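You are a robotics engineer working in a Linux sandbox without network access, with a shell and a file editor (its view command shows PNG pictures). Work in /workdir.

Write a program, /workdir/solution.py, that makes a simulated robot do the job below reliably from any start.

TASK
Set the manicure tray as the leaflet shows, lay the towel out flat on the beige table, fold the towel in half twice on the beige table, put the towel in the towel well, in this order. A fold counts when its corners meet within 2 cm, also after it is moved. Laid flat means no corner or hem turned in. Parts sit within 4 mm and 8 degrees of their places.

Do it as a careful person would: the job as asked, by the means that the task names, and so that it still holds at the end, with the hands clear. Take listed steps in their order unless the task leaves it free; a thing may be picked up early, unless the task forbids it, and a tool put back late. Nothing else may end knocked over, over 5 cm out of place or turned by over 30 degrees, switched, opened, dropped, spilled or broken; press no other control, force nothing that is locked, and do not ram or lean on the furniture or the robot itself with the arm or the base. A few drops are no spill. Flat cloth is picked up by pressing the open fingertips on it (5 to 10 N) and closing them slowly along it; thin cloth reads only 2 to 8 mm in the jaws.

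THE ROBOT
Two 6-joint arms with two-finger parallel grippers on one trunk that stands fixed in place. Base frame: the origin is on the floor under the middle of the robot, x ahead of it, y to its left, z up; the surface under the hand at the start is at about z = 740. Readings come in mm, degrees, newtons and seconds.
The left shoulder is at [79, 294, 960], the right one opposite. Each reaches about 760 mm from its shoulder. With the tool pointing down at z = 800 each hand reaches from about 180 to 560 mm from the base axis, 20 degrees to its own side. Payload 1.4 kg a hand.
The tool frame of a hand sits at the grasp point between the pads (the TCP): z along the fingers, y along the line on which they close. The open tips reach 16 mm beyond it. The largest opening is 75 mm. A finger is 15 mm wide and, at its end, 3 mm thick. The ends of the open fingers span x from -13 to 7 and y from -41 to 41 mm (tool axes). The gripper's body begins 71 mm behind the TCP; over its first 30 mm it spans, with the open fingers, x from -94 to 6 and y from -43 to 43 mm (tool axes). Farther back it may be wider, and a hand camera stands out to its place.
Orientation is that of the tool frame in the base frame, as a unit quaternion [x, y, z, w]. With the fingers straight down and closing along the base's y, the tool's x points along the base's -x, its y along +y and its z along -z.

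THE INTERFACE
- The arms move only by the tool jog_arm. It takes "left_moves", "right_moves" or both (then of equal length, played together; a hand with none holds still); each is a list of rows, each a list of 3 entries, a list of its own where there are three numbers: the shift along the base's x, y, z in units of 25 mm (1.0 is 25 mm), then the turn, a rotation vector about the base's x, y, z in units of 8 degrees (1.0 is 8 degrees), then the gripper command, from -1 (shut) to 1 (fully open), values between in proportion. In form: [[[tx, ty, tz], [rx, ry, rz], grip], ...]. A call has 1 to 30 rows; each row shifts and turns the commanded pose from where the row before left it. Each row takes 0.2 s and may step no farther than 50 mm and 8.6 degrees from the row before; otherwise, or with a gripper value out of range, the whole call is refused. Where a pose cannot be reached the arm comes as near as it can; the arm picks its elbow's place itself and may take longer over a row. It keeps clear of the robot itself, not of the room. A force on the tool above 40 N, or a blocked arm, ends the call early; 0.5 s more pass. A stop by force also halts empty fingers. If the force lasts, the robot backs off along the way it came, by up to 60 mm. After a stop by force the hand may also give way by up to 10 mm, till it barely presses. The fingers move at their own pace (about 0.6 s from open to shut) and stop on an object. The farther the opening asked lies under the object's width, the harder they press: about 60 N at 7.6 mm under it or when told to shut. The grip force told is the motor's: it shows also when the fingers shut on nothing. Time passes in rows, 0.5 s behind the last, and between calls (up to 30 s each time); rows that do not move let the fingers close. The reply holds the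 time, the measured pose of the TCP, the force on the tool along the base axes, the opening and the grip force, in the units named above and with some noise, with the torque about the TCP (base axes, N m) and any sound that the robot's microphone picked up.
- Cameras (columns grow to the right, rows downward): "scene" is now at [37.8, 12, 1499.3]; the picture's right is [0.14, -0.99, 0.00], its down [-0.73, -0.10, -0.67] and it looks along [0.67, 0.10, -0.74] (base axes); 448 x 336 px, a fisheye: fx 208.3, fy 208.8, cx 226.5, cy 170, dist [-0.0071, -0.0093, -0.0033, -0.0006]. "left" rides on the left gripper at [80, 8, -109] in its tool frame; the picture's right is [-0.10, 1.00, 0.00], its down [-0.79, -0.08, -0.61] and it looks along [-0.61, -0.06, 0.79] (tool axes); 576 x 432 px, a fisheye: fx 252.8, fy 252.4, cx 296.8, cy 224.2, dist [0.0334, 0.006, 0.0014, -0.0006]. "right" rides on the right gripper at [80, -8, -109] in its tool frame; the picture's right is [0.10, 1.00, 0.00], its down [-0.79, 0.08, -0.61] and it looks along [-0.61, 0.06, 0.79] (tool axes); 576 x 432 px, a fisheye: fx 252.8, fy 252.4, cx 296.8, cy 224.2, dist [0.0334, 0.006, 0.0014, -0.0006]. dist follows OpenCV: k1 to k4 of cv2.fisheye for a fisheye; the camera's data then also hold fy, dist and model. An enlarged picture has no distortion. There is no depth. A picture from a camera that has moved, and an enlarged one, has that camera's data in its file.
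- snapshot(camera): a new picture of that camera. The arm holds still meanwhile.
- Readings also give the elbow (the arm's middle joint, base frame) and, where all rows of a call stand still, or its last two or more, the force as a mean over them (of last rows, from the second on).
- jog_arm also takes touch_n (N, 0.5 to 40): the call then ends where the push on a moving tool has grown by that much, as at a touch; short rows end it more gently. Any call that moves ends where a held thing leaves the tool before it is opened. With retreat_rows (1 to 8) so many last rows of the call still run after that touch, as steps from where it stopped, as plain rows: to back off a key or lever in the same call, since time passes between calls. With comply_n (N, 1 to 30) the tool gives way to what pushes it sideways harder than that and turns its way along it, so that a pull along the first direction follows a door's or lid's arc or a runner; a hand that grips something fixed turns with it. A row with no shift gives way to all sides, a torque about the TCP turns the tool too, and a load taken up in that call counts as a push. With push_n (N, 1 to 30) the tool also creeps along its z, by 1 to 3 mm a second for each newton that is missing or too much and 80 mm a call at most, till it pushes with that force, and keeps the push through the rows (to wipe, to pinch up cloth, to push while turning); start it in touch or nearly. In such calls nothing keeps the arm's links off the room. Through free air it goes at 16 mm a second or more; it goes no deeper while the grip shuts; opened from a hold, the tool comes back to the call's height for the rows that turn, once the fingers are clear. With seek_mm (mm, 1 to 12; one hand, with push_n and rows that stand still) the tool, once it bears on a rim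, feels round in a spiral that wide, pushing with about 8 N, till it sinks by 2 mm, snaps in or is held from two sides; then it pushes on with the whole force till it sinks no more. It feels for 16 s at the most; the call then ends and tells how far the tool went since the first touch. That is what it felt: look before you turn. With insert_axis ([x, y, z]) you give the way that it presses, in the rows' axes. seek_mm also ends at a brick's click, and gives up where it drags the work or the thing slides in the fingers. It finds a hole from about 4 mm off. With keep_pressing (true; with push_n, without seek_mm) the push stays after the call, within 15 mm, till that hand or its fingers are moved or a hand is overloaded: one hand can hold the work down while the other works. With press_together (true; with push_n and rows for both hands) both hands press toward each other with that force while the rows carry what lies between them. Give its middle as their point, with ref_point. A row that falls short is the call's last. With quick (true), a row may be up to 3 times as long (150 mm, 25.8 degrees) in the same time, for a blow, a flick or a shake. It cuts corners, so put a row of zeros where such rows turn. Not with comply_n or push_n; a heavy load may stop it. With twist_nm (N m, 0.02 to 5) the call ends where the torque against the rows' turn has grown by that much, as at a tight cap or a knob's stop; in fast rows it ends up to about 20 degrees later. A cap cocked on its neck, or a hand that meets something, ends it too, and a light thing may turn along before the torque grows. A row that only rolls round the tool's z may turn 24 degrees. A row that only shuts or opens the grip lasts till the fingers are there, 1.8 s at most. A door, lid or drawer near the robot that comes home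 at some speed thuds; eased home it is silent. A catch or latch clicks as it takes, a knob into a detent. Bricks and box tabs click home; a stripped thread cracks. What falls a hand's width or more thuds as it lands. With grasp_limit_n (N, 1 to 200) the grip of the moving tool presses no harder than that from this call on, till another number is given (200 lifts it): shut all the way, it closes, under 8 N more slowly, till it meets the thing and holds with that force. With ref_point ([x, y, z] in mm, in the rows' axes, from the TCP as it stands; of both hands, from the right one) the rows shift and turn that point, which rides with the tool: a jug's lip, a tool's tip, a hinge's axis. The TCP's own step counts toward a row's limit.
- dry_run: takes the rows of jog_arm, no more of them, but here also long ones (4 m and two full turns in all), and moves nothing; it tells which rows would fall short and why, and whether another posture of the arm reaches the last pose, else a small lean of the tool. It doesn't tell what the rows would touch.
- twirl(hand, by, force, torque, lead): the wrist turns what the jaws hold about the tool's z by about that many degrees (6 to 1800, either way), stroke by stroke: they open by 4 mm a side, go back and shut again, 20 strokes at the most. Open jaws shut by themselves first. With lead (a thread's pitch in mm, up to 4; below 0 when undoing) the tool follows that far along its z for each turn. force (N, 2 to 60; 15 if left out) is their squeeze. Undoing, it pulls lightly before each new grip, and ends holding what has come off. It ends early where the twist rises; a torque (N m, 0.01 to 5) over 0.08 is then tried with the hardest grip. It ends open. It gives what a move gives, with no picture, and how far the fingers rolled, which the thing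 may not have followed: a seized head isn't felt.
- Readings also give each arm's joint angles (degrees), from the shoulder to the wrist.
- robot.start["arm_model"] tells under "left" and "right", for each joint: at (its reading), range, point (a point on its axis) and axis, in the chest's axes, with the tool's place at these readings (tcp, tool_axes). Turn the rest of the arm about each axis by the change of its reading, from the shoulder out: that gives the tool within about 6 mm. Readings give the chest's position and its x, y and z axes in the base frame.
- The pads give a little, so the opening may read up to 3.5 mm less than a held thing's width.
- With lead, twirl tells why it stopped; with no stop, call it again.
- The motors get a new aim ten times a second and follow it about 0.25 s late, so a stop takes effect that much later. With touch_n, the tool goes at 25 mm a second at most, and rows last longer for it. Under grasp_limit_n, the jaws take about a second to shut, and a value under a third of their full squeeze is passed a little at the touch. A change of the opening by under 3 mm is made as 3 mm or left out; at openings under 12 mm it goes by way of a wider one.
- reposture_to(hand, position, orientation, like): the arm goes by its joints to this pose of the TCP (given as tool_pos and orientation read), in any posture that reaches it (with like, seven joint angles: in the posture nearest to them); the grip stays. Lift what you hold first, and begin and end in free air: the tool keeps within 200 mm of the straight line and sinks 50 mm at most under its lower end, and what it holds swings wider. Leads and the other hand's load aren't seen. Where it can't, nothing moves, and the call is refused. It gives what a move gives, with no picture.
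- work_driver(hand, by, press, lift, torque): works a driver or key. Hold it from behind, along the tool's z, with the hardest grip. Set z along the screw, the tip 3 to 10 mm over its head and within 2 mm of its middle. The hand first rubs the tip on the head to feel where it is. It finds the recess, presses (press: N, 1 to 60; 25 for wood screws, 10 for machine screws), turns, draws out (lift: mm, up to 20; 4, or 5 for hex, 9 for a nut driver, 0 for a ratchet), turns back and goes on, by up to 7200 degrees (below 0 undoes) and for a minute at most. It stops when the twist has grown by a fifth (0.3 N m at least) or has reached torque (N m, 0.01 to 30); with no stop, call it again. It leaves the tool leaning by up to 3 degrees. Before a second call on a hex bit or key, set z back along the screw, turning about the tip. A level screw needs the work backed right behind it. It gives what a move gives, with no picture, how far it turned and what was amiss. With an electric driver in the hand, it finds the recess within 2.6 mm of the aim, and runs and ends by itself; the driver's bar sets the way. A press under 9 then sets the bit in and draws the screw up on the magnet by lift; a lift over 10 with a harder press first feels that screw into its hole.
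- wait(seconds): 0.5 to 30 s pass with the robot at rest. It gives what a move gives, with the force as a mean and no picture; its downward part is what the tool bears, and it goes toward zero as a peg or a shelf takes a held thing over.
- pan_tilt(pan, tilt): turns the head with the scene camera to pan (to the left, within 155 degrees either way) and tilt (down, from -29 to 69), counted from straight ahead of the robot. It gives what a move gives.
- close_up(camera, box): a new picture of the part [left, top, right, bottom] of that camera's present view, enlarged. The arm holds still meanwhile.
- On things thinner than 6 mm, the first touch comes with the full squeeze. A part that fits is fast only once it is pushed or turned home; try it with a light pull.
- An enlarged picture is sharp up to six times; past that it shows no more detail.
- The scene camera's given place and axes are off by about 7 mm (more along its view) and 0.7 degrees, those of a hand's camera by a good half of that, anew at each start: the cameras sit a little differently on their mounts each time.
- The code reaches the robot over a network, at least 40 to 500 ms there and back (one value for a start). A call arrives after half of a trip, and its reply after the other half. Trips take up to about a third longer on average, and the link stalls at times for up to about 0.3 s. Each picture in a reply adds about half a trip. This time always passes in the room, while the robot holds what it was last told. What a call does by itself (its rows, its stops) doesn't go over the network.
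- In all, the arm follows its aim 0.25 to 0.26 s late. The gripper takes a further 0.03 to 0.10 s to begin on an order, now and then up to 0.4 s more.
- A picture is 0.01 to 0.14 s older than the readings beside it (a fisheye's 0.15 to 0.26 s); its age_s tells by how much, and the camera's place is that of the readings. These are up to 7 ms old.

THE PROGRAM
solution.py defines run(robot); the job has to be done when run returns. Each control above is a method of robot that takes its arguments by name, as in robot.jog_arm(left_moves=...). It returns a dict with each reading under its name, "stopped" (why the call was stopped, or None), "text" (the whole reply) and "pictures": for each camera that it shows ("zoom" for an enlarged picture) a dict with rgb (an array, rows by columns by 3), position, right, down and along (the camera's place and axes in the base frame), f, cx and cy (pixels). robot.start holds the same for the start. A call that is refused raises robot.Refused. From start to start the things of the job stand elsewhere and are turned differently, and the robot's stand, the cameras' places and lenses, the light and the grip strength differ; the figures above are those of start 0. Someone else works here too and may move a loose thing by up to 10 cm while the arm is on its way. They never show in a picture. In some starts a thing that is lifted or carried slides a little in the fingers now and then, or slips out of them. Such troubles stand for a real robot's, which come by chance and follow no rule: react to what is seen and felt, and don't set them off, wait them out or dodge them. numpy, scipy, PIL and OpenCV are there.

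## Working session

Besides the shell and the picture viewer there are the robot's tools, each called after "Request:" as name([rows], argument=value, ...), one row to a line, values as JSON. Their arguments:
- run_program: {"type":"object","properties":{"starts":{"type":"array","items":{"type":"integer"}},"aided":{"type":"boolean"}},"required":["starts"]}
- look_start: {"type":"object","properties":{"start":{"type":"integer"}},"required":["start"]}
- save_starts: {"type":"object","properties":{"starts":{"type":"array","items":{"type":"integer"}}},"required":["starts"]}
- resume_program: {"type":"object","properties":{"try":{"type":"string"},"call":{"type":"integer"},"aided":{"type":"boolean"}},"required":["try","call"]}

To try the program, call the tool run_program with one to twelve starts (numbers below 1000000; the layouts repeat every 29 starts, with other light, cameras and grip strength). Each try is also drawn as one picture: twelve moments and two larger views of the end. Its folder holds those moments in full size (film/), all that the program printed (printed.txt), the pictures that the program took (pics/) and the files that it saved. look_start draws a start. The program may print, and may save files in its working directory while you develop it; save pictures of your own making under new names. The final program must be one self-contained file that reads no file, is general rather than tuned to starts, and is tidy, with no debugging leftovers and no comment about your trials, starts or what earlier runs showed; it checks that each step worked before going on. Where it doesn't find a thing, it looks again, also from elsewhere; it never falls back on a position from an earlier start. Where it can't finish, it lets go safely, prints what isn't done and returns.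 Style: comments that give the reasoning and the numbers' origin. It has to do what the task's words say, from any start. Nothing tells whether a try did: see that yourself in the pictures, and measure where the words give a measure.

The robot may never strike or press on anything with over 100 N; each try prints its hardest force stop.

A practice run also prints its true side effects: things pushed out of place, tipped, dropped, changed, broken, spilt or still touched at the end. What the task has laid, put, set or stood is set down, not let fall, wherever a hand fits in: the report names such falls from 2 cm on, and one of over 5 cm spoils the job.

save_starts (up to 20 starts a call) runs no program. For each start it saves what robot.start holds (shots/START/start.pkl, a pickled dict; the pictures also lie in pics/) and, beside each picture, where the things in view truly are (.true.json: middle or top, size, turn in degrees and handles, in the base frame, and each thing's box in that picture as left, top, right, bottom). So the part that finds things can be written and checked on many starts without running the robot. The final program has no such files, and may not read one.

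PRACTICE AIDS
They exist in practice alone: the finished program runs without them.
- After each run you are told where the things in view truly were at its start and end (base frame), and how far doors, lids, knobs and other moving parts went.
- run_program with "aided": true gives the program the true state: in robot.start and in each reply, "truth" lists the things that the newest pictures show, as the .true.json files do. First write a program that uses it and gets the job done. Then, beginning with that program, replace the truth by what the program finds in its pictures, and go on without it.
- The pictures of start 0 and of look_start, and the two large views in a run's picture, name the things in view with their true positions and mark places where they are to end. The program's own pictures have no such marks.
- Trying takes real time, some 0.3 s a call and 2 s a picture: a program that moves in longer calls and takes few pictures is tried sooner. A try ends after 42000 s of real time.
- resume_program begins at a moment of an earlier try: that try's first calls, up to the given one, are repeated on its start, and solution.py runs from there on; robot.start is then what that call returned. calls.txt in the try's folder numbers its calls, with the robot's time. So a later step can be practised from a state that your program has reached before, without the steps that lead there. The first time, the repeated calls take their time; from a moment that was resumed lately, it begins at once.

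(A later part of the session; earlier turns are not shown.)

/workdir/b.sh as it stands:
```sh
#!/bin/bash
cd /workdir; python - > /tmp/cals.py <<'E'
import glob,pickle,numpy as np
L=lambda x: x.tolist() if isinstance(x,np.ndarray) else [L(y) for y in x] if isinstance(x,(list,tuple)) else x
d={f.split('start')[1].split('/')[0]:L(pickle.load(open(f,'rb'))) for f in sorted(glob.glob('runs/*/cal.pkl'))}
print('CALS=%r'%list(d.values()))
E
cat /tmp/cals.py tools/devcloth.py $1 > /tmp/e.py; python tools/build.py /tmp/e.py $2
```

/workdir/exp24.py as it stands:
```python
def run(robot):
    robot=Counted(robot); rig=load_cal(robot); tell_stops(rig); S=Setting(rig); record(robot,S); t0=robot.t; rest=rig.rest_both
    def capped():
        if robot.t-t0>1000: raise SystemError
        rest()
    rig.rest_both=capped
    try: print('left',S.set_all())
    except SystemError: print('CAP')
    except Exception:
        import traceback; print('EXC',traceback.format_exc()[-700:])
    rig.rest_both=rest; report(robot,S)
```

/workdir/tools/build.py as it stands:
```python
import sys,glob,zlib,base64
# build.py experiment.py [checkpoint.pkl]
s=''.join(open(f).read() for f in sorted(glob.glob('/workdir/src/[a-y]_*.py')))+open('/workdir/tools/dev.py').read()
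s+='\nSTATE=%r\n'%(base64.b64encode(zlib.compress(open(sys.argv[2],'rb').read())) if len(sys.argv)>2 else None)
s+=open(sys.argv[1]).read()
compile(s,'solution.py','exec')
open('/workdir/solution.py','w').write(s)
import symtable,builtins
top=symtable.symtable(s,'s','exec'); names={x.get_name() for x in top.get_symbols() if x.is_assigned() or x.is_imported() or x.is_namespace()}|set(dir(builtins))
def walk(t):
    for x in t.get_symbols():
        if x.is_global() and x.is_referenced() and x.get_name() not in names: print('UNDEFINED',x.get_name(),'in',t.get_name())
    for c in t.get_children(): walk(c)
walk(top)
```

```bash
cd /workdir && cat tools/devcloth.py && cat tools/dev.py && ./b.sh exp24.py
```

```text
def show(robot,rig,tag,zoom=True):
    rig.overview(); t=robot.truth['towel']; c=np.array(t['own_corners'])
    if zoom:
        m=np.array(t['centre'],float); rig.close_view(m+np.array([[-200,-200,0],[200,200,0],[-200,200,0],[200,-200,0]]))
    print(tag,'call',robot.n,'t',robot.t,c.astype(int).tolist(),'open',t['lies_open'],'top',t['top_z'],'sides',np.linalg.norm(c-np.roll(c,-1,0),axis=1).astype(int))
    return np.array([mine(rig,robot,p) for p in c])
def mine(rig,robot,p):
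    t=robot.truth['manicure tray']; return rz(rig.tray[2]-t['yaw'])@(np.array(p,float)-[t['centre'][0],t['centre'][1],0])+[rig.tray[0],rig.tray[1],0]
def P(*a): return np.array(a,float)
def pinch(a,xy,R,opening=38,force=5,z=757):
    g=np.r_[xy[:2],z+40]; g0=opening/37.5-1
    a.through([(g+[0,0,50],R),(g,R)],grip=g0); a.settle(g,R,mm=2,tries=2)
    a.through([(np.r_[g[:2],z],R)],step=8,still=1)
    base=a.q+a.lag; d=a.pressing([0,0,-force])
    a._send([base+d*.5,base+d,base+d]+[base+d]*10,[g0]*3+list(np.linspace(g0,-1,8))+[-1,-1]); print('pinch',a.pose()[0],a.force,a.opening)
def load_cal(robot):
    rig=Rig(robot)
    for l,r,fix,head,tray in CALS:
        if np.linalg.norm(np.r_[l,r]-np.r_[robot.start['left_tool_pos'],robot.start['right_tool_pos']])<3:
            for a,f in zip(rig.arms.values(),fix): a.set_fix(np.array(f))
            rig.head_fix=tuple(np.array(h) for h in head); robot.pan_tilt(pan=0,tilt=60)
            rig.rest_both()
            rig.overview(); rig.set_tray(np.array(tray)); rig.find_table(); return rig
    rig.calibrate(); checkpoint(robot,'cal',rig)
    pickle.dump((robot.start['left_tool_pos'],robot.start['right_tool_pos'],[a.fix for a in rig.arms.values()],rig.head_fix,rig.tray),open('cal.pkl','wb'))
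    return rig
_n=[0]
def seen(robot,T,tag,o=None):
    o=o or T.look(); t=robot.truth['towel']; c=np.array([mine(T.rig,robot,p) for p in t['own_corners']])
    print(tag,'call',robot.n,'t',int(robot.t),c.astype(int).tolist(),'open',t['lies_open'],'top',t['top_z'],'sides',np.linalg.norm(c-np.roll(c,-1,0),axis=1).astype(int),'area',int(o.area/100),'rect',o.rectangle()[2].round())
    D=spatial.distance.pdist(c[:,:2])
    if 'fold' in tag or 'well' in tag: n=o.rectangle()[1]; print('   GAPS',D.round(),((c-c[c[:,2].argmin()])[:,:2]@np.c_[n,left_of(n)]).round().astype(int).tolist(),c[:,2].astype(int))
    im=T.plan.rgb.copy(); px=lambda p: tuple(T.plan.to_px(p).round().astype(int).tolist())
    for t in o.tips(): cv2.line(im,px(t.xy-4*t.inward),px(t.xy-16*t.inward),(0,255,0) if t.crisp else (255,255,0),2)
    for k,p in enumerate(c): cv2.circle(im,px(p),3+3*k,(255,0,0),1)
    im=np.ascontiguousarray(im.transpose(1,0,2)[::-1,::-1]); im=cv2.resize(im,None,fx=.7,fy=.7,interpolation=cv2.INTER_AREA); cv2.putText(im,tag,(3,14),0,.5,(255,255,255),1)
    _n[0]+=1; cv2.imwrite('t%02d.png'%_n[0],im[...,::-1]); pickle.dump((T.plan.rgb,T.plan.low,o.points,c),open('t%02d.pkl'%_n[0],'wb'))
    return o,c
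def corners(robot,rig): return np.array([mine(rig,robot,p) for p in robot.truth['towel']['own_corners']])
def rescue(T,e):
    print(' TROUBLE',e)
    for a in (T.left,T.right):
        p,R=a.pose()
        if p[2]<1150:
            a.jaws(40)
            try: a.through([(p+40*UP,R)])
            except Trouble: pass
def true_solids(rig,robot):
    for n,t in robot.truth.items():
        if n in ('manicure tray','towel','beige table','towel well') or 'centre' not in t: continue
        c=mine(rig,robot,t['centre']); s=np.array(t['size'])/2
        if t.get('tilt',0)>5: s[:]=s.max()
        rig.room.solids[n]=Solid(c,rz(t['yaw']),s)
    R,p=tray_pose(rig.tray)
    for n,h in dict(lotion=99,cleanser=84,block=85,file=110,cup=42,jar=44,pot=36,pusher=112).items():
        x,y,r,_=HOLES[n]; rig.room.solids['set '+n]=Solid(p+R@[x,y,6+h/2],R,[r+2,r+2,h/2],True)
def film(rig,tag):
    v=rig.overview(); im=cv2.resize(v.rgb[90:336,60:300],None,fx=1.5,fy=1.5,interpolation=cv2.INTER_CUBIC); cv2.putText(im,tag,(3,14),0,.5,(255,255,255),1)
    _n[0]+=1; cv2.imwrite('t%02d.png'%_n[0],im[...,::-1])
def fences(a,b): m=at((a[:2]+b[:2])/2,0); return (m,unit(at(a[:2]-b[:2],0))),(m,unit(at(b[:2]-a[:2],0)))
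def handpic(a,tag,size=60):
    v=a.look(); p,R=a.pose(); z=a.look_closely(v,p+R[:,2]*14+np.array([[size,0,0],[-size,0,0],[0,size,0],[0,-size,0]]),0)
    im=cv2.resize(z.rgb,(380,380),interpolation=cv2.INTER_AREA); cv2.putText(im,tag,(3,14),0,.5,(255,255,255),1)
    _n[0]+=1; cv2.imwrite('t%02d.png'%_n[0],im[...,::-1])

def spy(robot,T,pics=True):
    look=T.look; H=T.hands; pinch=H.pinch; k=[0]
    def look2(*a):
        o=look(*a); seen(robot,T,str(getattr(T,'last',None)),o); k[0]+=1; checkpoint(robot,'%d'%robot.n,T.rig); return o
    def pinch2(a,p,*args):
        w=pinch(a,p,*args); print(' pinch',a.hand,p.xy,'L',p.layers,'op',p.opening,'cost %.0f yaw %.0f tilt %.0f'%(p.cost,direction(p.R[:,1])-90,math.degrees(math.acos(min(1,-p.R[2,2])))),'->',w)
        if pics and p.layers: handpic(a,'%s L%d %.1f'%(a.hand,p.layers,w))
        return w
    T.look=look2; H.pinch=pinch2
def blockers(rig,arm,q,op=50,lim=45):
    C,r=arm_shapes(arm,[q],op); c=C[0,0]; out={n:(round((s.distance(c)-r).min()),int((s.distance(c)-r).argmin())) for n,s in list(rig.room.solids.items())+[('body%d'%k,b) for k,b in enumerate(rig.room.body)] if (s.distance(c)-r).min()<lim}
    g=gaps_between((C,r),rig.room.other_arm(arm))[0]
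    if g<lim: out['arm']=round(g)
    return out
def tell_stops(rig):
    global drive
    d=drive
    def drive(plans,**k):
        try: d(plans,**k)
        except Trouble as e:
            print('  STOP',str(e)[:150],[(a.hand,a.joints().round().tolist(),blockers(rig,a,a.joints(),a.opening)) for a in rig.arms.values()]); raise
def watch(robot,T):
    H=T.hands; let_go=H.let_go; carry=H.carry; last={}
    def carry2(ways,*a,**k):
        carry(ways,*a,**k)
        inward=a[1] if len(a)>1 else None
        for arm,w in ways.items():
            R=arm.pose()[1]; W=H.held[arm].turned(inward[arm]) if inward else R
            last[arm]='%s miss %s slant %.0f yaw %.0f'%(arm.hand[0],(H.holding(arm)-w[-1]).round().astype(int).tolist(),math.degrees(math.acos(min(1,R[2]@W[2]))),wrap(direction(R[:,1])-direction(W[:,1])))
    def let2(ways,*a,**k):
        if getattr(T,'last','') in ('first_fold','second_fold','put_in_well','lay_toward'):
            T.rig.overview(); print('  let',[last.get(x) for x in ways],[H.holding(x)[:2].round().astype(int).tolist() for x in ways],corners(robot,T.rig).round().astype(int).tolist())
        let_go(ways,*a,**k)
    H.carry=carry2; H.let_go=let2
def capped(T,N):
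    look=T.look; n=[0]
    def f(*a):
        o=look(*a); n[0]+=1
        if n[0]>=N and not a: raise SystemError('cap')
        return o
    T.look=f
def slide(T,xy,vec,force,top=7,opening=40):
    a=T.left; R=tool_R(wrap(direction(vec),180),0); p=at(xy,TABLE_Z+TIP+top)
    T.rig.room.travel(a,a.inverse(p+45*UP,R),opening); a.through([(p+12*UP,R)],step=12); a.settle(p+12*UP,R,mm=1.5,tries=2)
    way=a.commands(a.solve(line([a.pose(),(p,R)],4.0))); push=a.pressing([0,0,-force])
    drive({a:(way+[way[-1]+push*k for k in (.5,1,1)],[a.grip]*(len(way)+3))}); p0=a.pose()[0]; f0=a.force; aim=np.zeros(2); log=[]
    for _ in range(4):
        miss=vec-(a.pose()[0]-p0)[:2]
        if np.linalg.norm(miss)<1.5: break
        way=a.commands(a.solve(line([(p+at(aim,0),R),(p+at(aim+miss,0),R)],3.0)),a.inverse(p+at(aim,0),R)); aim=aim+miss
        drive({a:([q+push for q in way+way[-1:]*2],[a.grip]*(len(way)+2))}); log.append((a.pose()[0]-p0).round(1).tolist())
    here=a.pose()[0]; a.through([(here+10*UP,R),(here+45*UP,R)],step=5)
    print(' slide',xy,vec,force,'z %.1f'%(p0[2]-TABLE_Z-TIP),f0,log)
NAMES=dict(cleanser='cleanser bottle',lotion='hand lotion bottle',file='salon file',block='shine block',jar='cuticle cream jar',cup='soaking cup',pusher='cuticle pusher',pot='dappen pot')
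def pack(s): return dict(view=s.view.__dict__,table=s.table,doubt=s.doubt,fingers=s.fingers and (s.fingers[0].__dict__,s.fingers[1].astype(np.uint8)))
def pose_of(t): return t and (t.p,t.R,t.quality)
def record(robot,S,keep=True):
    F=S.finder; rig=S.rig; n=[0]; cur={}
    def dump(tag,**d):
        n[0]+=1
        if keep: pickle.dump(dict(d,solids={k:v.__dict__ for k,v in rig.room.solids.items()},tray=rig.tray,front=rig.front,side=rig.side,truth=dict(robot.truth)),open('r%03d_%s.pkl'%(n[0],tag),'wb'))
    def wrap_(o,name,f):
        g=getattr(o,name); setattr(o,name,lambda *a,**k: f(g,*a,**k))
    def vs(name,p):
        t=robot.truth[NAMES[name]]; return '%s tilt %.0f/%d q %.2f'%((p.middle-mine(rig,robot,t['centre'])).round().astype(int).tolist(),p.tilt,t['tilt'],p.quality) if p else None
    def search(g,name,sights,low,high):
        p=g(name,sights,low,high)
        if cur.get('sights') is not sights: cur['sights']=sights; dump('survey',sights=[pack(s) for s in sights],low=low,high=high)
        t=robot.truth[NAMES[name]]
        if n[0]>1 or not p or p.quality<.4 or abs(p.tilt-t['tilt'])>5 or np.linalg.norm(p.middle-mine(rig,robot,t['centre']))>9: print(' found',name,vs(name,p))
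        return p
    wrap_(F,'search',search)
    def closer(g,*a): cur['close']=g(*a); return cur['close']
    wrap_(F,'closer',closer)
    def look_again(g,arm,name,s):
        before=F.parts[name]; p=None
        try: p=g(arm,name,s); return p
        finally:
            dump('pick_'+name,sight=pack(cur['close']),guess=pose_of(before),found=pose_of(p),tool=arm.pose())
            print('  look',p and '%s tilt %.0f q %.2f'%(p.middle-before.middle,p.tilt,p.quality))
    wrap_(S,'look_again',look_again)
    def pick(g,name,m):
        cur['name']=name; z=m.part.R.T@m.pose[1]
        print(name,'t %d call %d'%(robot.t,robot.n),m.arm.hand,'cost %.0f lean %.0f width %.0f/%.0f'%(m.cost,math.degrees(math.atan2(-z[2,0],-z[2,2])),m.width,m.opening),'STOP%d'%m.goal.tilt if np.linalg.norm(m.goal.p-S.hole(name).p)>1 else ''); return g(name,m)
    wrap_(S,'pick',pick)
    for a in rig.arms.values():
        def jaws(g,o,*x,**k):
            w=g(o,*x,**k)
            if o==0 and 'name' in cur and k.get('grasp_limit_n',0)<30: print('  grip',w)
            return w
        wrap_(a,'jaws',jaws)
    def see_held(g,arm):
        before=S.held; s=g(arm); h=S.held; dump('held_'+cur['name'],sight=pack(cur['close']),guess=pose_of(before),found=pose_of(h),tool=arm.pose(),opening=arm.opening,filled=S.filled()); turn=np.degrees(rotvec(h.R@before.R.T))
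        if h is before or np.linalg.norm(h.p-before.p)>2.5 or np.linalg.norm(turn)>3: print('  held op %.1f'%arm.opening,'foot',h.p-before.p,'turn',turn,'SAME' if h is before else '')
        return s
    wrap_(S,'see_held',see_held)
    def see_tray(g,sight,name):
        fit=fit_tray(sight.view,rig.tray,S.filled()+[name],near=True); R,p=sight.view.R@fit.R,sight.view.p+sight.view.R@fit.t; d=S.hole(name,(R,p)).p-S.hole(name).p
        if fit.count<100 or fit.share<.55 or np.linalg.norm(d)>3: print('  tray n %d share %.2f'%(fit.count,fit.share),d)
        return g(sight,name)
    wrap_(S,'see_tray',see_tray)
    def lower(g,arm,p,R):
        ok=g(arm,p,R); print('  lower','P'*ok[1],arm.pose()[0]-p); return ok
    wrap_(S,'lower',lower)
    def footed(g,part,sights):
        p=g(part,sights); name=[n for n in SHAPES if SHAPES[n] is part.shape][0]
        if name=='file' or p.quality<.3:
            dump('set_'+name,sight=pack(sights[0]),guess=pose_of(part),found=pose_of(p)); t=robot.truth[NAMES[name]]
            print('   true',name,(mine(rig,robot,t['centre'])-S.hole(name).middle).round(1),t['tilt'])
        return p
    wrap_(F,'footed',footed)
def report(robot,S):
    S.rig.rest_both(); S.rig.overview(); S.rig.close_view(S.rig.tray_corners(),12); out=[]
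    for n in ORDER:
        t=robot.truth[NAMES[n]]; d=mine(S.rig,robot,t['centre'])-S.hole(n).middle
        if np.linalg.norm(d)>3.5 or t['tilt']>5: out.append((n,d.round().tolist(),t['tilt']))
    print('PARTS t %d'%robot.t,'OK' if not out else out)


# ---- development only
import pickle, base64, sys
np.set_printoptions(precision=1, suppress=True, linewidth=170)
class Counted:
    def __init__(s, robot, n=0):
        s._r = robot; s.n = n; s.start = robot.start; s.Refused = robot.Refused; s.truth = {}; s.t=0
        s._note(robot.start)
    def _note(s, r):
        for t in (r.get('truth') or []): s.truth[t['name']] = t
        s.t = r.get('time_s', s.t)
    def __getattr__(s, name):
        if name.startswith('_'): raise AttributeError(name)
        def f(**kw):
            s.n += 1
            r = getattr(s._r, name)(**kw); s._note(r); s.last = r
            return r
        return f
class _P(pickle.Pickler):
    def persistent_id(s, o): return 'robot' if isinstance(o, Counted) else None
    def reducer_override(s, o):
        if type(o).__module__ not in ('builtins', 'numpy') and not isinstance(o, type) and type(o).__name__ in globals() and hasattr(o, '__dict__'):
            return (str, ('',)) if False else NotImplemented
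        return NotImplemented
def flat(o, memo):
    if isinstance(o, Counted): return ('@robot',)
    if id(o) in memo: return ('@ref', id(o))
    if type(o).__name__ in globals() and hasattr(o, '__dict__'):
        memo[id(o)] = o
        return ('@obj', type(o).__name__, id(o), {k: flat(v, memo) for k, v in o.__dict__.items() if not callable(v)})
    if isinstance(o, dict): return ('@dict', [(flat(k, memo), flat(v, memo)) for k, v in o.items()])
    if isinstance(o, list): return [flat(v, memo) for v in o]
    if isinstance(o, tuple): return ('@tup', [flat(v, memo) for v in o])
    return o
def unflat(o, robot, memo):
    if isinstance(o, tuple):
        if o[0] == '@robot': return robot
        if o[0] == '@ref': return memo[o[1]]
        if o[0] == '@dict': return dict([(unflat(k, robot, memo), unflat(v, robot, memo)) for k, v in o[1]])
        if o[0] == '@tup': return tuple(unflat(v, robot, memo) for v in o[1])
        x = object.__new__(globals()[o[1]]); memo[o[2]] = x
        for k, v in o[3].items(): x.__dict__[k] = unflat(v, robot, memo)
        return x
    if isinstance(o, dict): return {k: unflat(v, robot, memo) for k, v in o.items()}
    if isinstance(o, list): return [unflat(v, robot, memo) for v in o]
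    return o
def checkpoint(robot, name, obj):
    pickle.dump((robot.n, flat(obj, {})), open('ck_%s.pkl' % name, 'wb'))
def restore(robot):
    import zlib
    n, o = pickle.loads(zlib.decompress(base64.b64decode(STATE)))
    robot.n = n
    o = unflat(o, robot, {}); rig = getattr(o, 'rig', o); a, b = rig.arms.values(); a.other, b.other = b, a
    for x in (a, b):
        if not hasattr(x, 'reply'): x.read(robot.wait(seconds=0.5))
    return o
_log = open('log.txt', 'w')
_print = print
def print(*a, **k):
    _print(*a, **k, file=_log); _log.flush()
```

Request:
run_program(starts=[0,3,4,6,9,13,15,17,18,22,24,28], aided=true)

```text
start 0: the program ran to its end; ended at 591 s after 548 calls; force stops 0; side effects: none; picture: runs/052_start0/film.png
truly, at the start (base frame, mm): manicure tray middle [425.0, 16.0, 752.0], turned -89.0 degrees; hand lotion bottle middle [605.0, -326.0, 768.0], turned -117.0 degrees; cleanser bottle middle [430.0, -504.0, 782.0], turned 74.0 degrees; shine block middle [542.0, -382.0, 782.0], turned 152.0 degrees; salon file middle [522.0, -215.0, 805.0], turned -90.0 degrees; soaking cup middle [308.0, -430.0, 761.0], turned -95.0 degrees; cuticle cream jar middle [244.0, -225.0, 766.0], turned -176.0 degrees; dappen pot middle [470.0, -406.0, 758.0], turned 161.0 degrees; cuticle pusher middle [375.0, -295.0, 806.0], turned -90.0 degrees; towel middle [410.0, 228.0, 764.0], its own corners [[500.0, 294.0, 744.0], [417.0, 238.0, 743.0], [254.0, 177.0, 750.0], [454.0, 303.0, 762.0]], 28% lying open; beige table top [627.0, -390.0, 740.0], turned -90.0 degrees; towel well top [363.0, 15.0, 746.0], turned -89.0 degrees; manicure board middle [410.0, -255.0, 754.0], turned -90.0 degrees
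truly, at the end (base frame, mm): manicure tray middle [425.0, 16.0, 752.0], turned -89.0 degrees; hand lotion bottle middle [546.0, 98.0, 795.0], turned -63.0 degrees; cleanser bottle middle [547.0, 34.0, 788.0], turned -165.0 degrees; shine block middle [547.0, -22.0, 788.0], turned -179.0 degrees; salon file middle [548.0, -73.0, 801.0], turned -90.0 degrees; soaking cup middle [483.0, 92.0, 767.0], turned 31.0 degrees; cuticle cream jar middle [486.0, 27.0, 768.0], turned 1.0 degrees; dappen pot middle [486.0, -30.0, 764.0], turned -170.0 degrees; cuticle pusher middle [487.0, -77.0, 802.0], turned 0.0 degrees; towel middle [410.0, 228.0, 764.0], its own corners [[500.0, 294.0, 744.0], [417.0, 238.0, 743.0], [254.0, 177.0, 750.0], [454.0, 303.0, 762.0]], 28% lying open; beige table top [627.0, -390.0, 740.0], turned -90.0 degrees; towel well top [363.0, 15.0, 746.0], turned -89.0 degrees

start 3: the program ran to its end; ended at 653 s after 604 calls; force stops 0; side effects: none; picture: runs/052_start3/film.png
truly, at the start (base frame, mm): manicure tray middle [488.0, -43.0, 752.0], turned -84.0 degrees; hand lotion bottle middle [423.0, -278.0, 797.0], turned 151.0 degrees; cleanser bottle middle [356.0, -348.0, 790.0], turned -85.0 degrees; shine block middle [517.0, -322.0, 790.0], turned -95.0 degrees; salon file middle [573.0, -265.0, 805.0], turned -90.0 degrees; soaking cup middle [524.0, -560.0, 761.0], turned -2.0 degrees; cuticle cream jar middle [588.0, -424.0, 762.0], turned 129.0 degrees; dappen pot middle [270.0, -370.0, 754.0], turned 82.0 degrees; cuticle pusher middle [425.0, -345.0, 806.0], turned -90.0 degrees; towel middle [472.0, 150.0, 766.0], its own corners [[540.0, 233.0, 743.0], [466.0, 158.0, 743.0], [331.0, 70.0, 764.0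], [493.0, 233.0, 763.0]], 26% lying open; beige table top [677.0, -440.0, 740.0], turned -90.0 degrees; towel well top [427.0, -49.0, 746.0], turned -84.0 degrees; manicure board middle [460.0, -305.0, 754.0], turned -90.0 degrees
truly, at the end (base frame, mm): manicure tray middle [488.0, -43.0, 752.0], turned -84.0 degrees; hand lotion bottle middle [601.0, 50.0, 795.0], turned -131.0 degrees; cleanser bottle middle [607.0, -14.0, 788.0], turned 23.0 degrees; shine block middle [613.0, -68.0, 788.0], turned -83.0 degrees; salon file middle [617.0, -121.0, 801.0], turned -84.0 degrees; soaking cup middle [539.0, 38.0, 767.0], turned 31.0 degrees; cuticle cream jar middle [547.0, -28.0, 768.0], turned 177.0 degrees; dappen pot middle [552.0, -83.0, 764.0], turned -69.0 degrees; cuticle pusher middle [558.0, -131.0, 802.0], turned -56.0 degrees; towel middle [472.0, 150.0, 766.0], its own corners [[540.0, 233.0, 743.0], [466.0, 158.0, 743.0], [331.0, 70.0, 764.0], [493.0, 233.0, 763.0]], 26% lying open; beige table top [677.0, -440.0, 740.0], turned -90.0 degrees; towel well top [427.0, -49.0, 746.0], turned -84.0 degrees

start 4: the program ran to its end; ended at 759 s after 684 calls; force stops 0; side effects: none; picture: runs/052_start4/film.png
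truly, at the start (base frame, mm): manicure tray middle [420.0, 2.0, 752.0], turned 10.0 degrees; hand lotion bottle middle [451.0, -221.0, 797.0], turned -139.0 degrees; cleanser bottle middle [594.0, -242.0, 782.0], turned 164.0 degrees; shine block middle [661.0, -406.0, 782.0], turned 22.0 degrees; salon file middle [523.0, -215.0, 805.0], turned -90.0 degrees; soaking cup middle [275.0, -407.0, 761.0], turned 89.0 degrees; cuticle cream jar middle [233.0, -214.0, 762.0], turned 139.0 degrees; dappen pot middle [445.0, -460.0, 758.0], turned -32.0 degrees; cuticle pusher middle [375.0, -295.0, 806.0], turned -90.0 degrees; towel middle [439.0, 218.0, 766.0], its own corners [[526.0, 285.0, 743.0], [445.0, 223.0, 743.0], [290.0, 164.0, 743.0], [474.0, 290.0, 749.0]], 25% lying open; beige table top [627.0, -390.0, 740.0], turned -90.0 degrees; towel well top [431.0, -59.0, 746.0], turned 10.0 degrees; manicure board middle [410.0, -255.0, 754.0], turned -90.0 degrees
truly, at the end (base frame, mm): manicure tray middle [420.0, 2.0, 752.0], turned 10.0 degrees; hand lotion bottle middle [318.0, 107.0, 795.0], turned -54.0 degrees; cleanser bottle middle [380.0, 119.0, 788.0], turned 174.0 degrees; shine block middle [435.0, 128.0, 788.0], turned 99.0 degrees; salon file middle [486.0, 142.0, 801.0], turned -170.0 degrees; soaking cup middle [334.0, 47.0, 767.0], turned -93.0 degrees; cuticle cream jar middle [399.0, 59.0, 768.0], turned 150.0 degrees; dappen pot middle [454.0, 69.0, 764.0], turned 25.0 degrees; cuticle pusher middle [502.0, 78.0, 802.0], turned -33.0 degrees; towel middle [439.0, 218.0, 765.0], its own corners [[526.0, 285.0, 743.0], [445.0, 223.0, 743.0], [290.0, 164.0, 743.0], [474.0, 290.0, 749.0]], 25% lying open; beige table top [627.0, -390.0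, 740.0], turned -90.0 degrees; towel well top [431.0, -59.0, 746.0], turned 10.0 degrees

start 6: the program ran to its end; ended at 1048 s after 871 calls; force stops 0; side effects: set cup broken; picture: runs/052_start6/film.png
truly, at the start (base frame, mm): manicure tray middle [431.0, 30.0, 752.0], turned 102.0 degrees; hand lotion bottle middle [304.0, -271.0, 797.0], turned 25.0 degrees; cleanser bottle middle [562.0, -380.0, 782.0], turned -133.0 degrees; shine block middle [380.0, -383.0, 782.0], turned 25.0 degrees; salon file middle [523.0, -215.0, 805.0], turned -90.0 degrees; soaking cup middle [451.0, -374.0, 761.0], turned -165.0 degrees; cuticle cream jar middle [233.0, -209.0, 762.0], turned 113.0 degrees; dappen pot middle [447.0, -245.0, 766.0], turned -103.0 degrees; cuticle pusher middle [375.0, -295.0, 806.0], turned -90.0 degrees; towel middle [398.0, 211.0, 764.0], its own corners [[484.0, 286.0, 744.0], [406.0, 224.0, 743.0], [254.0, 142.0, 747.0], [420.0, 285.0, 755.0]], 23% lying open; beige table top [628.0, -390.0, 740.0], turned -90.0 degrees; towel well top [492.0, 42.0, 746.0], turned 102.0 degrees; manicure board middle [410.0, -255.0, 754.0], turned -90.0 degrees
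truly, at the end (base frame, mm): manicure tray middle [431.0, 30.0, 752.0], turned 102.0 degrees; hand lotion bottle middle [328.0, -76.0, 795.0], turned 80.0 degrees; cleanser bottle middle [315.0, -14.0, 788.0], turned 14.0 degrees; shine block middle [303.0, 42.0, 788.0], turned 102.0 degrees; salon file middle [294.0, 93.0, 801.0], turned -79.0 degrees; soaking cup middle [-6564.0, -9352.0, -60016.0], turned -163.0 degrees; cuticle cream jar middle [374.0, 7.0, 768.0], turned 124.0 degrees; dappen pot middle [447.0, -245.0, 766.0], turned -103.0 degrees; cuticle pusher middle [375.0, -295.0, 806.0], turned -90.0 degrees; towel middle [398.0, 211.0, 764.0], its own corners [[484.0, 286.0, 744.0], [406.0, 224.0, 743.0], [254.0, 142.0, 747.0], [420.0, 285.0, 755.0]], 23% lying open; beige table top [628.0, -390.0, 740.0], turned -90.0 degrees; towel well top [492.0, 42.0, 746.0], turned 102.0 degrees

start 9: the program ran to its end; ended at 699 s after 518 calls; force stops 0; side effects: none; picture: runs/052_start9/film.png
truly, at the start (base frame, mm): manicure tray middle [417.0, -14.0, 752.0], turned -173.0 degrees; hand lotion bottle middle [395.0, -294.0, 797.0], turned 99.0 degrees; cleanser bottle middle [347.0, -363.0, 790.0], turned -162.0 degrees; shine block middle [520.0, -284.0, 790.0], turned 177.0 degrees; salon file middle [595.0, -286.0, 805.0], turned -90.0 degrees; soaking cup middle [456.0, -415.0, 765.0], turned 100.0 degrees; cuticle cream jar middle [285.0, -341.0, 762.0], turned 178.0 degrees; dappen pot middle [636.0, -136.0, 758.0], turned -130.0 degrees; cuticle pusher middle [447.0, -365.0, 806.0], turned -90.0 degrees; towel middle [457.0, 222.0, 764.0], its own corners [[539.0, 299.0, 744.0], [466.0, 230.0, 743.0], [315.0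, 148.0, 749.0], [477.0, 308.0, 747.0]], 26% lying open; beige table top [677.0, -440.0, 740.0], turned -90.0 degrees; towel well top [409.0, 47.0, 746.0], turned -173.0 degrees; manicure board middle [482.0, -325.0, 754.0], turned -90.0 degrees
truly, at the end (base frame, mm): manicure tray middle [417.0, -14.0, 752.0], turned -173.0 degrees; hand lotion bottle middle [513.0, -125.0, 795.0], turned 89.0 degrees; cleanser bottle middle [450.0, -133.0, 788.0], turned -111.0 degrees; shine block middle [395.0, -139.0, 788.0], turned -173.0 degrees; salon file middle [343.0, -147.0, 801.0], turned 10.0 degrees; soaking cup middle [501.0, -64.0, 767.0], turned -73.0 degrees; cuticle cream jar middle [435.0, -73.0, 768.0], turned -101.0 degrees; dappen pot middle [379.0, -80.0, 764.0], turned 154.0 degrees; cuticle pusher middle [331.0, -85.0, 802.0], turned 6.0 degrees; towel middle [457.0, 222.0, 764.0], its own corners [[539.0, 299.0, 744.0], [466.0, 230.0, 743.0], [315.0, 148.0, 749.0], [477.0, 308.0, 747.0]], 26% lying open; beige table top [677.0, -440.0, 740.0], turned -90.0 degrees; towel well top [409.0, 47.0, 746.0], turned -173.0 degrees

start 13: the program ran to its end; ended at 585 s after 456 calls; force stops 0; side effects: none; picture: runs/052_start13/film.png
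truly, at the start (base frame, mm): manicure tray middle [429.0, -88.0, 752.0], turned 179.0 degrees; hand lotion bottle middle [619.0, -229.0, 789.0], turned 171.0 degrees; cleanser bottle middle [653.0, -424.0, 782.0], turned 52.0 degrees; shine block middle [709.0, -484.0, 782.0], turned 43.0 degrees; salon file middle [573.0, -315.0, 805.0], turned -90.0 degrees; soaking cup middle [492.0, -391.0, 769.0], turned -89.0 degrees; cuticle cream jar middle [293.0, -311.0, 766.0], turned -96.0 degrees; dappen pot middle [472.0, -488.0, 758.0], turned -34.0 degrees; cuticle pusher middle [425.0, -395.0, 806.0], turned -90.0 degrees; towel middle [480.0, 211.0, 762.0], its own corners [[578.0, 265.0, 745.0], [489.0, 219.0, 743.0], [322.0, 187.0, 769.0], [538.0, 294.0, 750.0]], 31% lying open; beige table top [677.0, -490.0, 740.0], turned -90.0 degrees; towel well top [430.0, -26.0, 746.0], turned 179.0 degrees; manicure board middle [460.0, -355.0, 754.0], turned -90.0 degrees
truly, at the end (base frame, mm): manicure tray middle [429.0, -88.0, 752.0], turned 179.0 degrees; hand lotion bottle middle [509.0, -212.0, 795.0], turned -161.0 degrees; cleanser bottle middle [445.0, -210.0, 788.0], turned 51.0 degrees; shine block middle [389.0, -210.0, 788.0], turned 179.0 degrees; salon file middle [337.0, -209.0, 801.0], turned 2.0 degrees; soaking cup middle [504.0, -150.0, 767.0], turned -74.0 degrees; cuticle cream jar middle [438.0, -149.0, 768.0], turned 115.0 degrees; dappen pot middle [382.0, -148.0, 764.0], turned -141.0 degrees; cuticle pusher middle [334.0, -147.0, 802.0], turned -16.0 degrees; towel middle [480.0, 211.0, 762.0], its own corners [[578.0, 265.0, 745.0], [489.0, 219.0, 743.0], [322.0, 187.0, 769.0], [538.0, 294.0, 750.0]], 31% lying open; beige table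 top [677.0, -490.0, 740.0], turned -90.0 degrees; towel well top [430.0, -26.0, 746.0], turned 179.0 degrees

start 15: the program ran to its end; ended at 662 s after 534 calls; force stops 0; side effects: none; picture: runs/052_start15/film.png
truly, at the start (base frame, mm): manicure tray middle [456.0, -40.0, 752.0], turned -102.0 degrees; hand lotion bottle middle [530.0, -504.0, 789.0], turned -154.0 degrees; cleanser bottle middle [588.0, -462.0, 782.0], turned 166.0 degrees; shine block middle [291.0, -218.0, 782.0], turned 171.0 degrees; salon file middle [573.0, -265.0, 805.0], turned -90.0 degrees; soaking cup middle [290.0, -340.0, 765.0], turned 88.0 degrees; cuticle cream jar middle [330.0, -469.0, 762.0], turned -130.0 degrees; dappen pot middle [623.0, -513.0, 758.0], turned -5.0 degrees; cuticle pusher middle [425.0, -345.0, 806.0], turned -90.0 degrees; towel middle [457.0, 189.0, 764.0], its own corners [[532.0, 274.0, 744.0], [463.0, 201.0, 743.0], [313.0, 115.0, 753.0], [486.0, 270.0, 750.0]], 27% lying open; beige table top [677.0, -440.0, 740.0], turned -90.0 degrees; towel well top [395.0, -27.0, 746.0], turned -102.0 degrees; manicure board middle [460.0, -305.0, 754.0], turned -90.0 degrees
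truly, at the end (base frame, mm): manicure tray middle [456.0, -40.0, 752.0], turned -102.0 degrees; hand lotion bottle middle [592.0, 15.0, 795.0], turned -122.0 degrees; cleanser bottle middle [579.0, -48.0, 788.0], turned -113.0 degrees; shine block middle [567.0, -101.0, 788.0], turned 78.0 degrees; salon file middle [553.0, -152.0, 801.0], turned -102.0 degrees; soaking cup middle [529.0, 23.0, 767.0], turned -179.0 degrees; cuticle cream jar middle [516.0, -43.0, 768.0], turned -110.0 degrees; dappen pot middle [505.0, -97.0, 764.0], turned 52.0 degrees; cuticle pusher middle [496.0, -143.0, 802.0], turned -7.0 degrees; towel middle [457.0, 189.0, 764.0], its own corners [[532.0, 274.0, 744.0], [463.0, 201.0, 743.0], [313.0, 115.0, 753.0], [486.0, 269.0, 750.0]], 27% lying open; beige table top [677.0, -440.0, 740.0], turned -90.0 degrees; towel well top [395.0, -27.0, 746.0], turned -102.0 degrees

start 17: the program ran to its end; ended at 583 s after 552 calls; force stops 0; side effects: none; picture: runs/052_start17/film.png
truly, at the start (base frame, mm): manicure tray middle [458.0, -15.0, 752.0], turned -104.0 degrees; hand lotion bottle middle [530.0, -233.0, 797.0], turned 174.0 degrees; cleanser bottle middle [525.0, -377.0, 782.0], turned 8.0 degrees; shine block middle [392.0, -368.0, 782.0], turned 134.0 degrees; salon file middle [573.0, -215.0, 805.0], turned -90.0 degrees; soaking cup middle [648.0, -314.0, 761.0], turned -71.0 degrees; cuticle cream jar middle [350.0, -213.0, 770.0], turned -90.0 degrees; dappen pot middle [512.0, -475.0, 758.0], turned 72.0 degrees; cuticle pusher middle [425.0, -295.0, 806.0], turned -90.0 degrees; towel middle [447.0, 195.0, 766.0], its own corners [[535.0, 265.0, 744.0], [451.0, 211.0, 743.0], [298.0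, 131.0, 759.0], [510.0, 225.0, 810.0]], 22% lying open; beige table top [677.0, -390.0, 740.0], turned -90.0 degrees; towel well top [398.0, -1.0, 746.0], turned -104.0 degrees; manicure board middle [460.0, -255.0, 754.0], turned -90.0 degrees
truly, at the end (base frame, mm): manicure tray middle [458.0, -15.0, 752.0], turned -103.0 degrees; hand lotion bottle middle [596.0, 36.0, 795.0], turned 159.0 degrees; cleanser bottle middle [581.0, -27.0, 788.0], turned 53.0 degrees; shine block middle [569.0, -81.0, 788.0], turned -104.0 degrees; salon file middle [557.0, -130.0, 801.0], turned -104.0 degrees; soaking cup middle [533.0, 45.0, 767.0], turned -69.0 degrees; cuticle cream jar middle [518.0, -19.0, 768.0], turned -121.0 degrees; dappen pot middle [506.0, -73.0, 764.0], turned 103.0 degrees; cuticle pusher middle [495.0, -119.0, 802.0], turned -18.0 degrees; towel middle [447.0, 194.0, 766.0], its own corners [[535.0, 265.0, 744.0], [451.0, 211.0, 743.0], [298.0, 131.0, 759.0], [510.0, 226.0, 810.0]], 22% lying open; beige table top [677.0, -390.0, 740.0], turned -90.0 degrees; towel well top [398.0, 0.0, 746.0], turned -103.0 degrees

start 18: the program ran to its end; ended at 696 s after 519 calls; force stops 0; side effects: none; picture: runs/052_start18/film.png
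truly, at the start (base frame, mm): manicure tray middle [425.0, -77.0, 752.0], turned -103.0 degrees; hand lotion bottle middle [530.0, -460.0, 789.0], turned -111.0 degrees; cleanser bottle middle [460.0, -417.0, 790.0], turned 121.0 degrees; shine block middle [532.0, -572.0, 782.0], turned 28.0 degrees; salon file middle [523.0, -315.0, 805.0], turned -90.0 degrees; soaking cup middle [311.0, -520.0, 761.0], turned 170.0 degrees; cuticle cream jar middle [288.0, -353.0, 770.0], turned 35.0 degrees; dappen pot middle [369.0, -349.0, 766.0], turned 149.0 degrees; cuticle pusher middle [375.0, -395.0, 806.0], turned -90.0 degrees; towel middle [462.0, 127.0, 763.0], its own corners [[563.0, 184.0, 745.0], [471.0, 140.0, 743.0], [302.0, 109.0, 747.0], [510.0, 202.0, 755.0]], 26% lying open; beige table top [627.0, -490.0, 740.0], turned -90.0 degrees; towel well top [364.0, -63.0, 746.0], turned -103.0 degrees; manicure board middle [410.0, -355.0, 754.0], turned -90.0 degrees
truly, at the end (base frame, mm): manicure tray middle [425.0, -77.0, 752.0], turned -103.0 degrees; hand lotion bottle middle [561.0, -24.0, 795.0], turned -64.0 degrees; cleanser bottle middle [547.0, -87.0, 788.0], turned -133.0 degrees; shine block middle [536.0, -141.0, 788.0], turned 167.0 degrees; salon file middle [524.0, -192.0, 801.0], turned -103.0 degrees; soaking cup middle [499.0, -15.0, 767.0], turned -144.0 degrees; cuticle cream jar middle [485.0, -81.0, 768.0], turned 127.0 degrees; dappen pot middle [474.0, -135.0, 764.0], turned -106.0 degrees; cuticle pusher middle [463.0, -181.0, 802.0], turned 2.0 degrees; towel middle [462.0, 127.0, 763.0], its own corners [[563.0, 184.0, 745.0], [471.0, 140.0, 743.0], [302.0, 109.0, 747.0], [510.0, 202.0, 755.0]], 26% lying open; beige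 table top [627.0, -490.0, 740.0], turned -90.0 degrees; towel well top [364.0, -63.0, 746.0], turned -103.0 degrees

start 22: the program ran to its end; ended at 684 s after 557 calls; force stops 0; side effects: none; picture: runs/052_start22/film.png
truly, at the start (base frame, mm): manicure tray middle [429.0, 1.0, 752.0], turned -78.0 degrees; hand lotion bottle middle [345.0, -239.0, 797.0], turned 155.0 degrees; cleanser bottle middle [467.0, -278.0, 790.0], turned 128.0 degrees; shine block middle [521.0, -263.0, 790.0], turned -128.0 degrees; salon file middle [523.0, -215.0, 805.0], turned -90.0 degrees; soaking cup middle [466.0, -390.0, 761.0], turned -24.0 degrees; cuticle cream jar middle [368.0, -500.0, 762.0], turned -49.0 degrees; dappen pot middle [353.0, -432.0, 758.0], turned 95.0 degrees; cuticle pusher middle [375.0, -295.0, 806.0], turned -90.0 degrees; towel middle [407.0, 314.0, 763.0], its own corners [[507.0, 364.0, 745.0], [414.0, 324.0, 743.0], [244.0, 303.0, 753.0], [460.0, 383.0, 750.0]], 26% lying open; beige table top [627.0, -390.0, 740.0], turned -90.0 degrees; towel well top [369.0, -12.0, 746.0], turned -78.0 degrees; manicure board middle [410.0, -255.0, 754.0], turned -90.0 degrees
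truly, at the end (base frame, mm): manicure tray middle [429.0, 1.0, 752.0], turned -78.0 degrees; hand lotion bottle middle [530.0, 107.0, 795.0], turned -116.0 degrees; cleanser bottle middle [544.0, 45.0, 788.0], turned 142.0 degrees; shine block middle [556.0, -10.0, 788.0], turned -168.0 degrees; salon file middle [564.0, -62.0, 801.0], turned -78.0 degrees; soaking cup middle [471.0, 87.0, 767.0], turned 35.0 degrees; cuticle cream jar middle [485.0, 23.0, 768.0], turned 70.0 degrees; dappen pot middle [497.0, -31.0, 764.0], turned -118.0 degrees; cuticle pusher middle [508.0, -77.0, 802.0], turned -46.0 degrees; towel middle [407.0, 314.0, 763.0], its own corners [[507.0, 364.0, 745.0], [414.0, 324.0, 743.0], [244.0, 303.0, 753.0], [460.0, 383.0, 750.0]], 26% lying open; beige table top [627.0, -390.0, 740.0], turned -90.0 degrees; towel well top [369.0, -12.0, 746.0], turned -78.0 degrees

start 24: the program ran to its end; ended at 655 s after 557 calls; force stops 0; side effects: none; picture: runs/052_start24/film.png
truly, at the start (base frame, mm): manicure tray middle [421.0, -14.0, 752.0], turned -96.0 degrees; hand lotion bottle middle [366.0, -454.0, 789.0], turned -107.0 degrees; cleanser bottle middle [342.0, -365.0, 782.0], turned 2.0 degrees; shine block middle [295.0, -437.0, 782.0], turned 67.0 degrees; salon file middle [523.0, -215.0, 805.0], turned -90.0 degrees; soaking cup middle [567.0, -410.0, 761.0], turned -109.0 degrees; cuticle cream jar middle [347.0, -212.0, 770.0], turned 119.0 degrees; dappen pot middle [580.0, -332.0, 758.0], turned 128.0 degrees; cuticle pusher middle [375.0, -295.0, 806.0], turned -90.0 degrees; towel middle [411.0, 250.0, 764.0], its own corners [[523.0, 262.0, 744.0], [420.0, 260.0, 743.0], [260.0, 285.0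, 753.0], [486.0, 294.0, 758.0]], 29% lying open; beige table top [628.0, -390.0, 740.0], turned -90.0 degrees; towel well top [359.0, -7.0, 746.0], turned -96.0 degrees; manicure board middle [410.0, -255.0, 754.0], turned -90.0 degrees
truly, at the end (base frame, mm): manicure tray middle [421.0, -14.0, 752.0], turned -96.0 degrees; hand lotion bottle middle [551.0, 54.0, 795.0], turned -67.0 degrees; cleanser bottle middle [544.0, -10.0, 788.0], turned 41.0 degrees; shine block middle [538.0, -64.0, 788.0], turned 175.0 degrees; salon file middle [534.0, -116.0, 801.0], turned -97.0 degrees; soaking cup middle [487.0, 56.0, 767.0], turned -99.0 degrees; cuticle cream jar middle [481.0, -11.0, 768.0], turned -156.0 degrees; dappen pot middle [476.0, -66.0, 764.0], turned 167.0 degrees; cuticle pusher middle [471.0, -114.0, 802.0], turned -5.0 degrees; towel middle [411.0, 250.0, 764.0], its own corners [[523.0, 262.0, 744.0], [420.0, 260.0, 743.0], [260.0, 285.0, 753.0], [486.0, 294.0, 758.0]], 29% lying open; beige table top [628.0, -390.0, 740.0], turned -90.0 degrees; towel well top [359.0, -7.0, 746.0], turned -96.0 degrees

start 28: the program ran to its end; ended at 740 s after 573 calls; force stops 0; side effects: none; picture: runs/052_start28/film.png
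truly, at the start (base frame, mm): manicure tray middle [366.0, -61.0, 752.0], turned -75.0 degrees; hand lotion bottle middle [495.0, -481.0, 789.0], turned 80.0 degrees; cleanser bottle middle [542.0, -304.0, 782.0], turned -180.0 degrees; shine block middle [533.0, -418.0, 782.0], turned 84.0 degrees; salon file middle [471.0, -257.0, 805.0], turned -90.0 degrees; soaking cup middle [450.0, -409.0, 761.0], turned 78.0 degrees; cuticle cream jar middle [221.0, -294.0, 770.0], turned -29.0 degrees; dappen pot middle [296.0, -450.0, 758.0], turned -134.0 degrees; cuticle pusher middle [324.0, -339.0, 806.0], turned -90.0 degrees; towel middle [373.0, 169.0, 765.0], its own corners [[430.0, 266.0, 743.0], [367.0, 179.0, 743.0], [246.0, 63.0, 752.0], [378.0, 249.0, 757.0]], 27% lying open; beige table top [577.0, -440.0, 740.0], turned -90.0 degrees; towel well top [306.0, -77.0, 746.0], turned -75.0 degrees; manicure board middle [359.0, -298.0, 754.0], turned -90.0 degrees
truly, at the end (base frame, mm): manicure tray middle [366.0, -61.0, 752.0], turned -75.0 degrees; hand lotion bottle middle [463.0, 50.0, 795.0], turned 151.0 degrees; cleanser bottle middle [478.0, -12.0, 788.0], turned -75.0 degrees; shine block middle [494.0, -66.0, 788.0], turned -167.0 degrees; salon file middle [507.0, -116.0, 801.0], turned -76.0 degrees; soaking cup middle [403.0, 29.0, 767.0], turned 92.0 degrees; cuticle cream jar middle [422.0, -36.0, 768.0], turned 91.0 degrees; dappen pot middle [436.0, -89.0, 764.0], turned -105.0 degrees; cuticle pusher middle [449.0, -136.0, 802.0], turned -135.0 degrees; towel middle [373.0, 169.0, 765.0], its own corners [[430.0, 266.0, 743.0], [367.0, 179.0, 743.0], [246.0, 63.0, 752.0], [378.0, 249.0, 757.0]], 27% lying open; beige table top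 [577.0, -440.0, 740.0], turned -90.0 degrees; towel well top [306.0, -77.0, 746.0], turned -75.0 degrees
```

```bash
cd /workdir && for s in 0 3 4 6 9 13 15 17 18 22 24 28; do echo "== $s"; grep -E "PARTS|^Tray|STOP |EXC|CAP|^left" runs/052_start$s/log.txt | cut -c1-200; done; sed -n '/^cup/,$p' runs/052_start6/log.txt | cut -c1-170 | head -120
```

```text
== 0
Tray: the cup is no longer there
left []
PARTS t 589 OK
== 3
Tray: the block cannot be set down as it is held
Tray: a pose on the way is out of reach
left []
PARTS t 652 OK
== 4
Tray: the file cannot be set down as it is held
Tray: the hand cannot get at the file
left []
PARTS t 757 [('file', [-1.0, 4.0, 0.0], 5)]
== 6
Tray: the part has slipped out of the hand
Tray: the cup cannot be set down as it is held
Tray: the jaws did not close on the cup
Tray: the jaws did not close on the cup
Tray: the jaws did not close on the cup
Tray: the jaws did not close on the cup
Tray: the cup looks different from each side
Tray: the hand cannot get at the cup
CAP
PARTS t 1047 [('cup', [-7224.0, -9086.0, -60783.0], 138), ('pot', [75.0, -310.0, 2.0], 0), ('pusher', [10.0, -405.0, 4.0], 0)]
== 9
Tray: the pot cannot be set down as it is held
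left []
PARTS t 695 OK
== 13
left []
PARTS t 582 OK
== 15
left []
PARTS t 659 [('file', [-4.0, 1.0, 0.0], 5)]
== 17
left []
PARTS t 582 OK
== 18
left []
PARTS t 693 OK
== 22
Tray: the cup is no longer there
left []
PARTS t 681 OK
== 24
left []
PARTS t 653 OK
== 28
left []
PARTS t 737 OK
cup t 287 call 237 right cost 11 lean 0 width 49/67 
  look [-1.1 -1.4  1.4] tilt 0 q 0.72
  grip 46.8
Tray: the part has slipped out of the hand
 found cup [3, 0, 1] tilt 94/88 q 0.44
cup t 348 call 283 right cost 93 lean -45 width 49/67 
  look [ 2.7  0.2 -0.5] tilt 91 q 0.46
  grip 44.8
  lower P [ 0.4 -0.7  3.7]
  lower P [-0.1  1.1 12. ]
  lower P [-0.4 -0.3  2.9]
  lower P [-0.5  0.8 11.3]
  held op 44.8 foot [-0.6  0.9 -2.7] turn [-0.6 -8.7 -0.6] 
Tray: the cup cannot be set down as it is held
  held op 44.8 foot [ 7.9  1.  16.9] turn [-0.5 28.4 -0.3] 
 found cup [7590, 8980, 60781] tilt 90/138 q 0.14
 found cup [7401, 8446, 60776] tilt 79/138 q 0.36
cup t 518 call 440 right cost 147 lean -105 width 49/59 STOP90
  look [  2.6 -15.3   1.1] tilt 79 q 0.32
  grip 0.0
Tray: the jaws did not close on the cup
 found cup [7594, 8984, 60781] tilt 90/138 q 0.18
 found cup [7393, 8449, 60780] tilt 90/138 q 0.30
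cup t 610 call 517 right cost 91 lean 120 width 49/67 STOP90
  look [-15.6 -10.7   0.3] tilt 90 q 0.30
  look [-6.7 -1.4 -0. ] tilt 90 q 0.30
  grip 3.6
Tray: the jaws did not close on the cup
 found cup [7589, 8980, 60781] tilt 90/138 q 0.14
 found cup [7406, 8439, 60777] tilt 100/138 q 0.33
cup t 704 call 594 right cost 74 lean -55 width 49/67 STOP90
  look [-1.7 -8.9  2.6] tilt 109 q 0.29
  grip 1.6
Tray: the jaws did not close on the cup
 found cup [7590, 8980, 60781] tilt 90/138 q 0.14
 found cup [7404, 8438, 60777] tilt 80/138 q 0.34
cup t 794 call 668 right cost 161 lean -105 width 49/59 STOP90
  look [  1.9 -14.8   2.6] tilt 78 q 0.28
  grip 0.0
Tray: the jaws did not close on the cup
 found cup [7588, 8979, 60781] tilt 90/138 q 0.15
 found cup [7409, 8434, 60774] tilt 19/138 q 0.31
cup t 885 call 742 right cost 16 lean 42 width 49/67 STOP0
  look [-21.   -3.3  -4.4] tilt 10 q 0.34
  look [ 1.9 -1.9 -0.2] tilt 4 q 0.31
  look [ 8.   5.2 -0.9] tilt 10 q 0.30
Tray: the cup looks different from each side
 found cup [7589, 8980, 60781] tilt 90/138 q 0.14
 found cup [7132, 8465, 60778] tilt 82/138 q 0.35
cup t 962 call 814 right cost 161 lean -105 width 49/67 STOP90
  look [  3.8 -20.8   2.6] tilt 96 q 0.38
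Tray: the hand cannot get at the cup
jar t 990 call 835 right cost 8 lean -0 width 42/60 
  look [2.1 1.3 0.6] tilt 1 q 0.61
  grip 40.8
  lower  [0.5 0.8 2. ]
  lower  [ 1.2 -0.4  0.2]
  in [ 1.5 -0.5 -0.8] 0.0
  stands [ 0.1 -1.6 -0.4] tilt 2.0 q 0.48
CAP
PARTS t 1047 [('cup', [-7224.0, -9086.0, -60783.0], 138), ('pot', [75.0, -310.0, 2.0], 0), ('pusher', [10.0, -405.0, 4.0], 0)]
```

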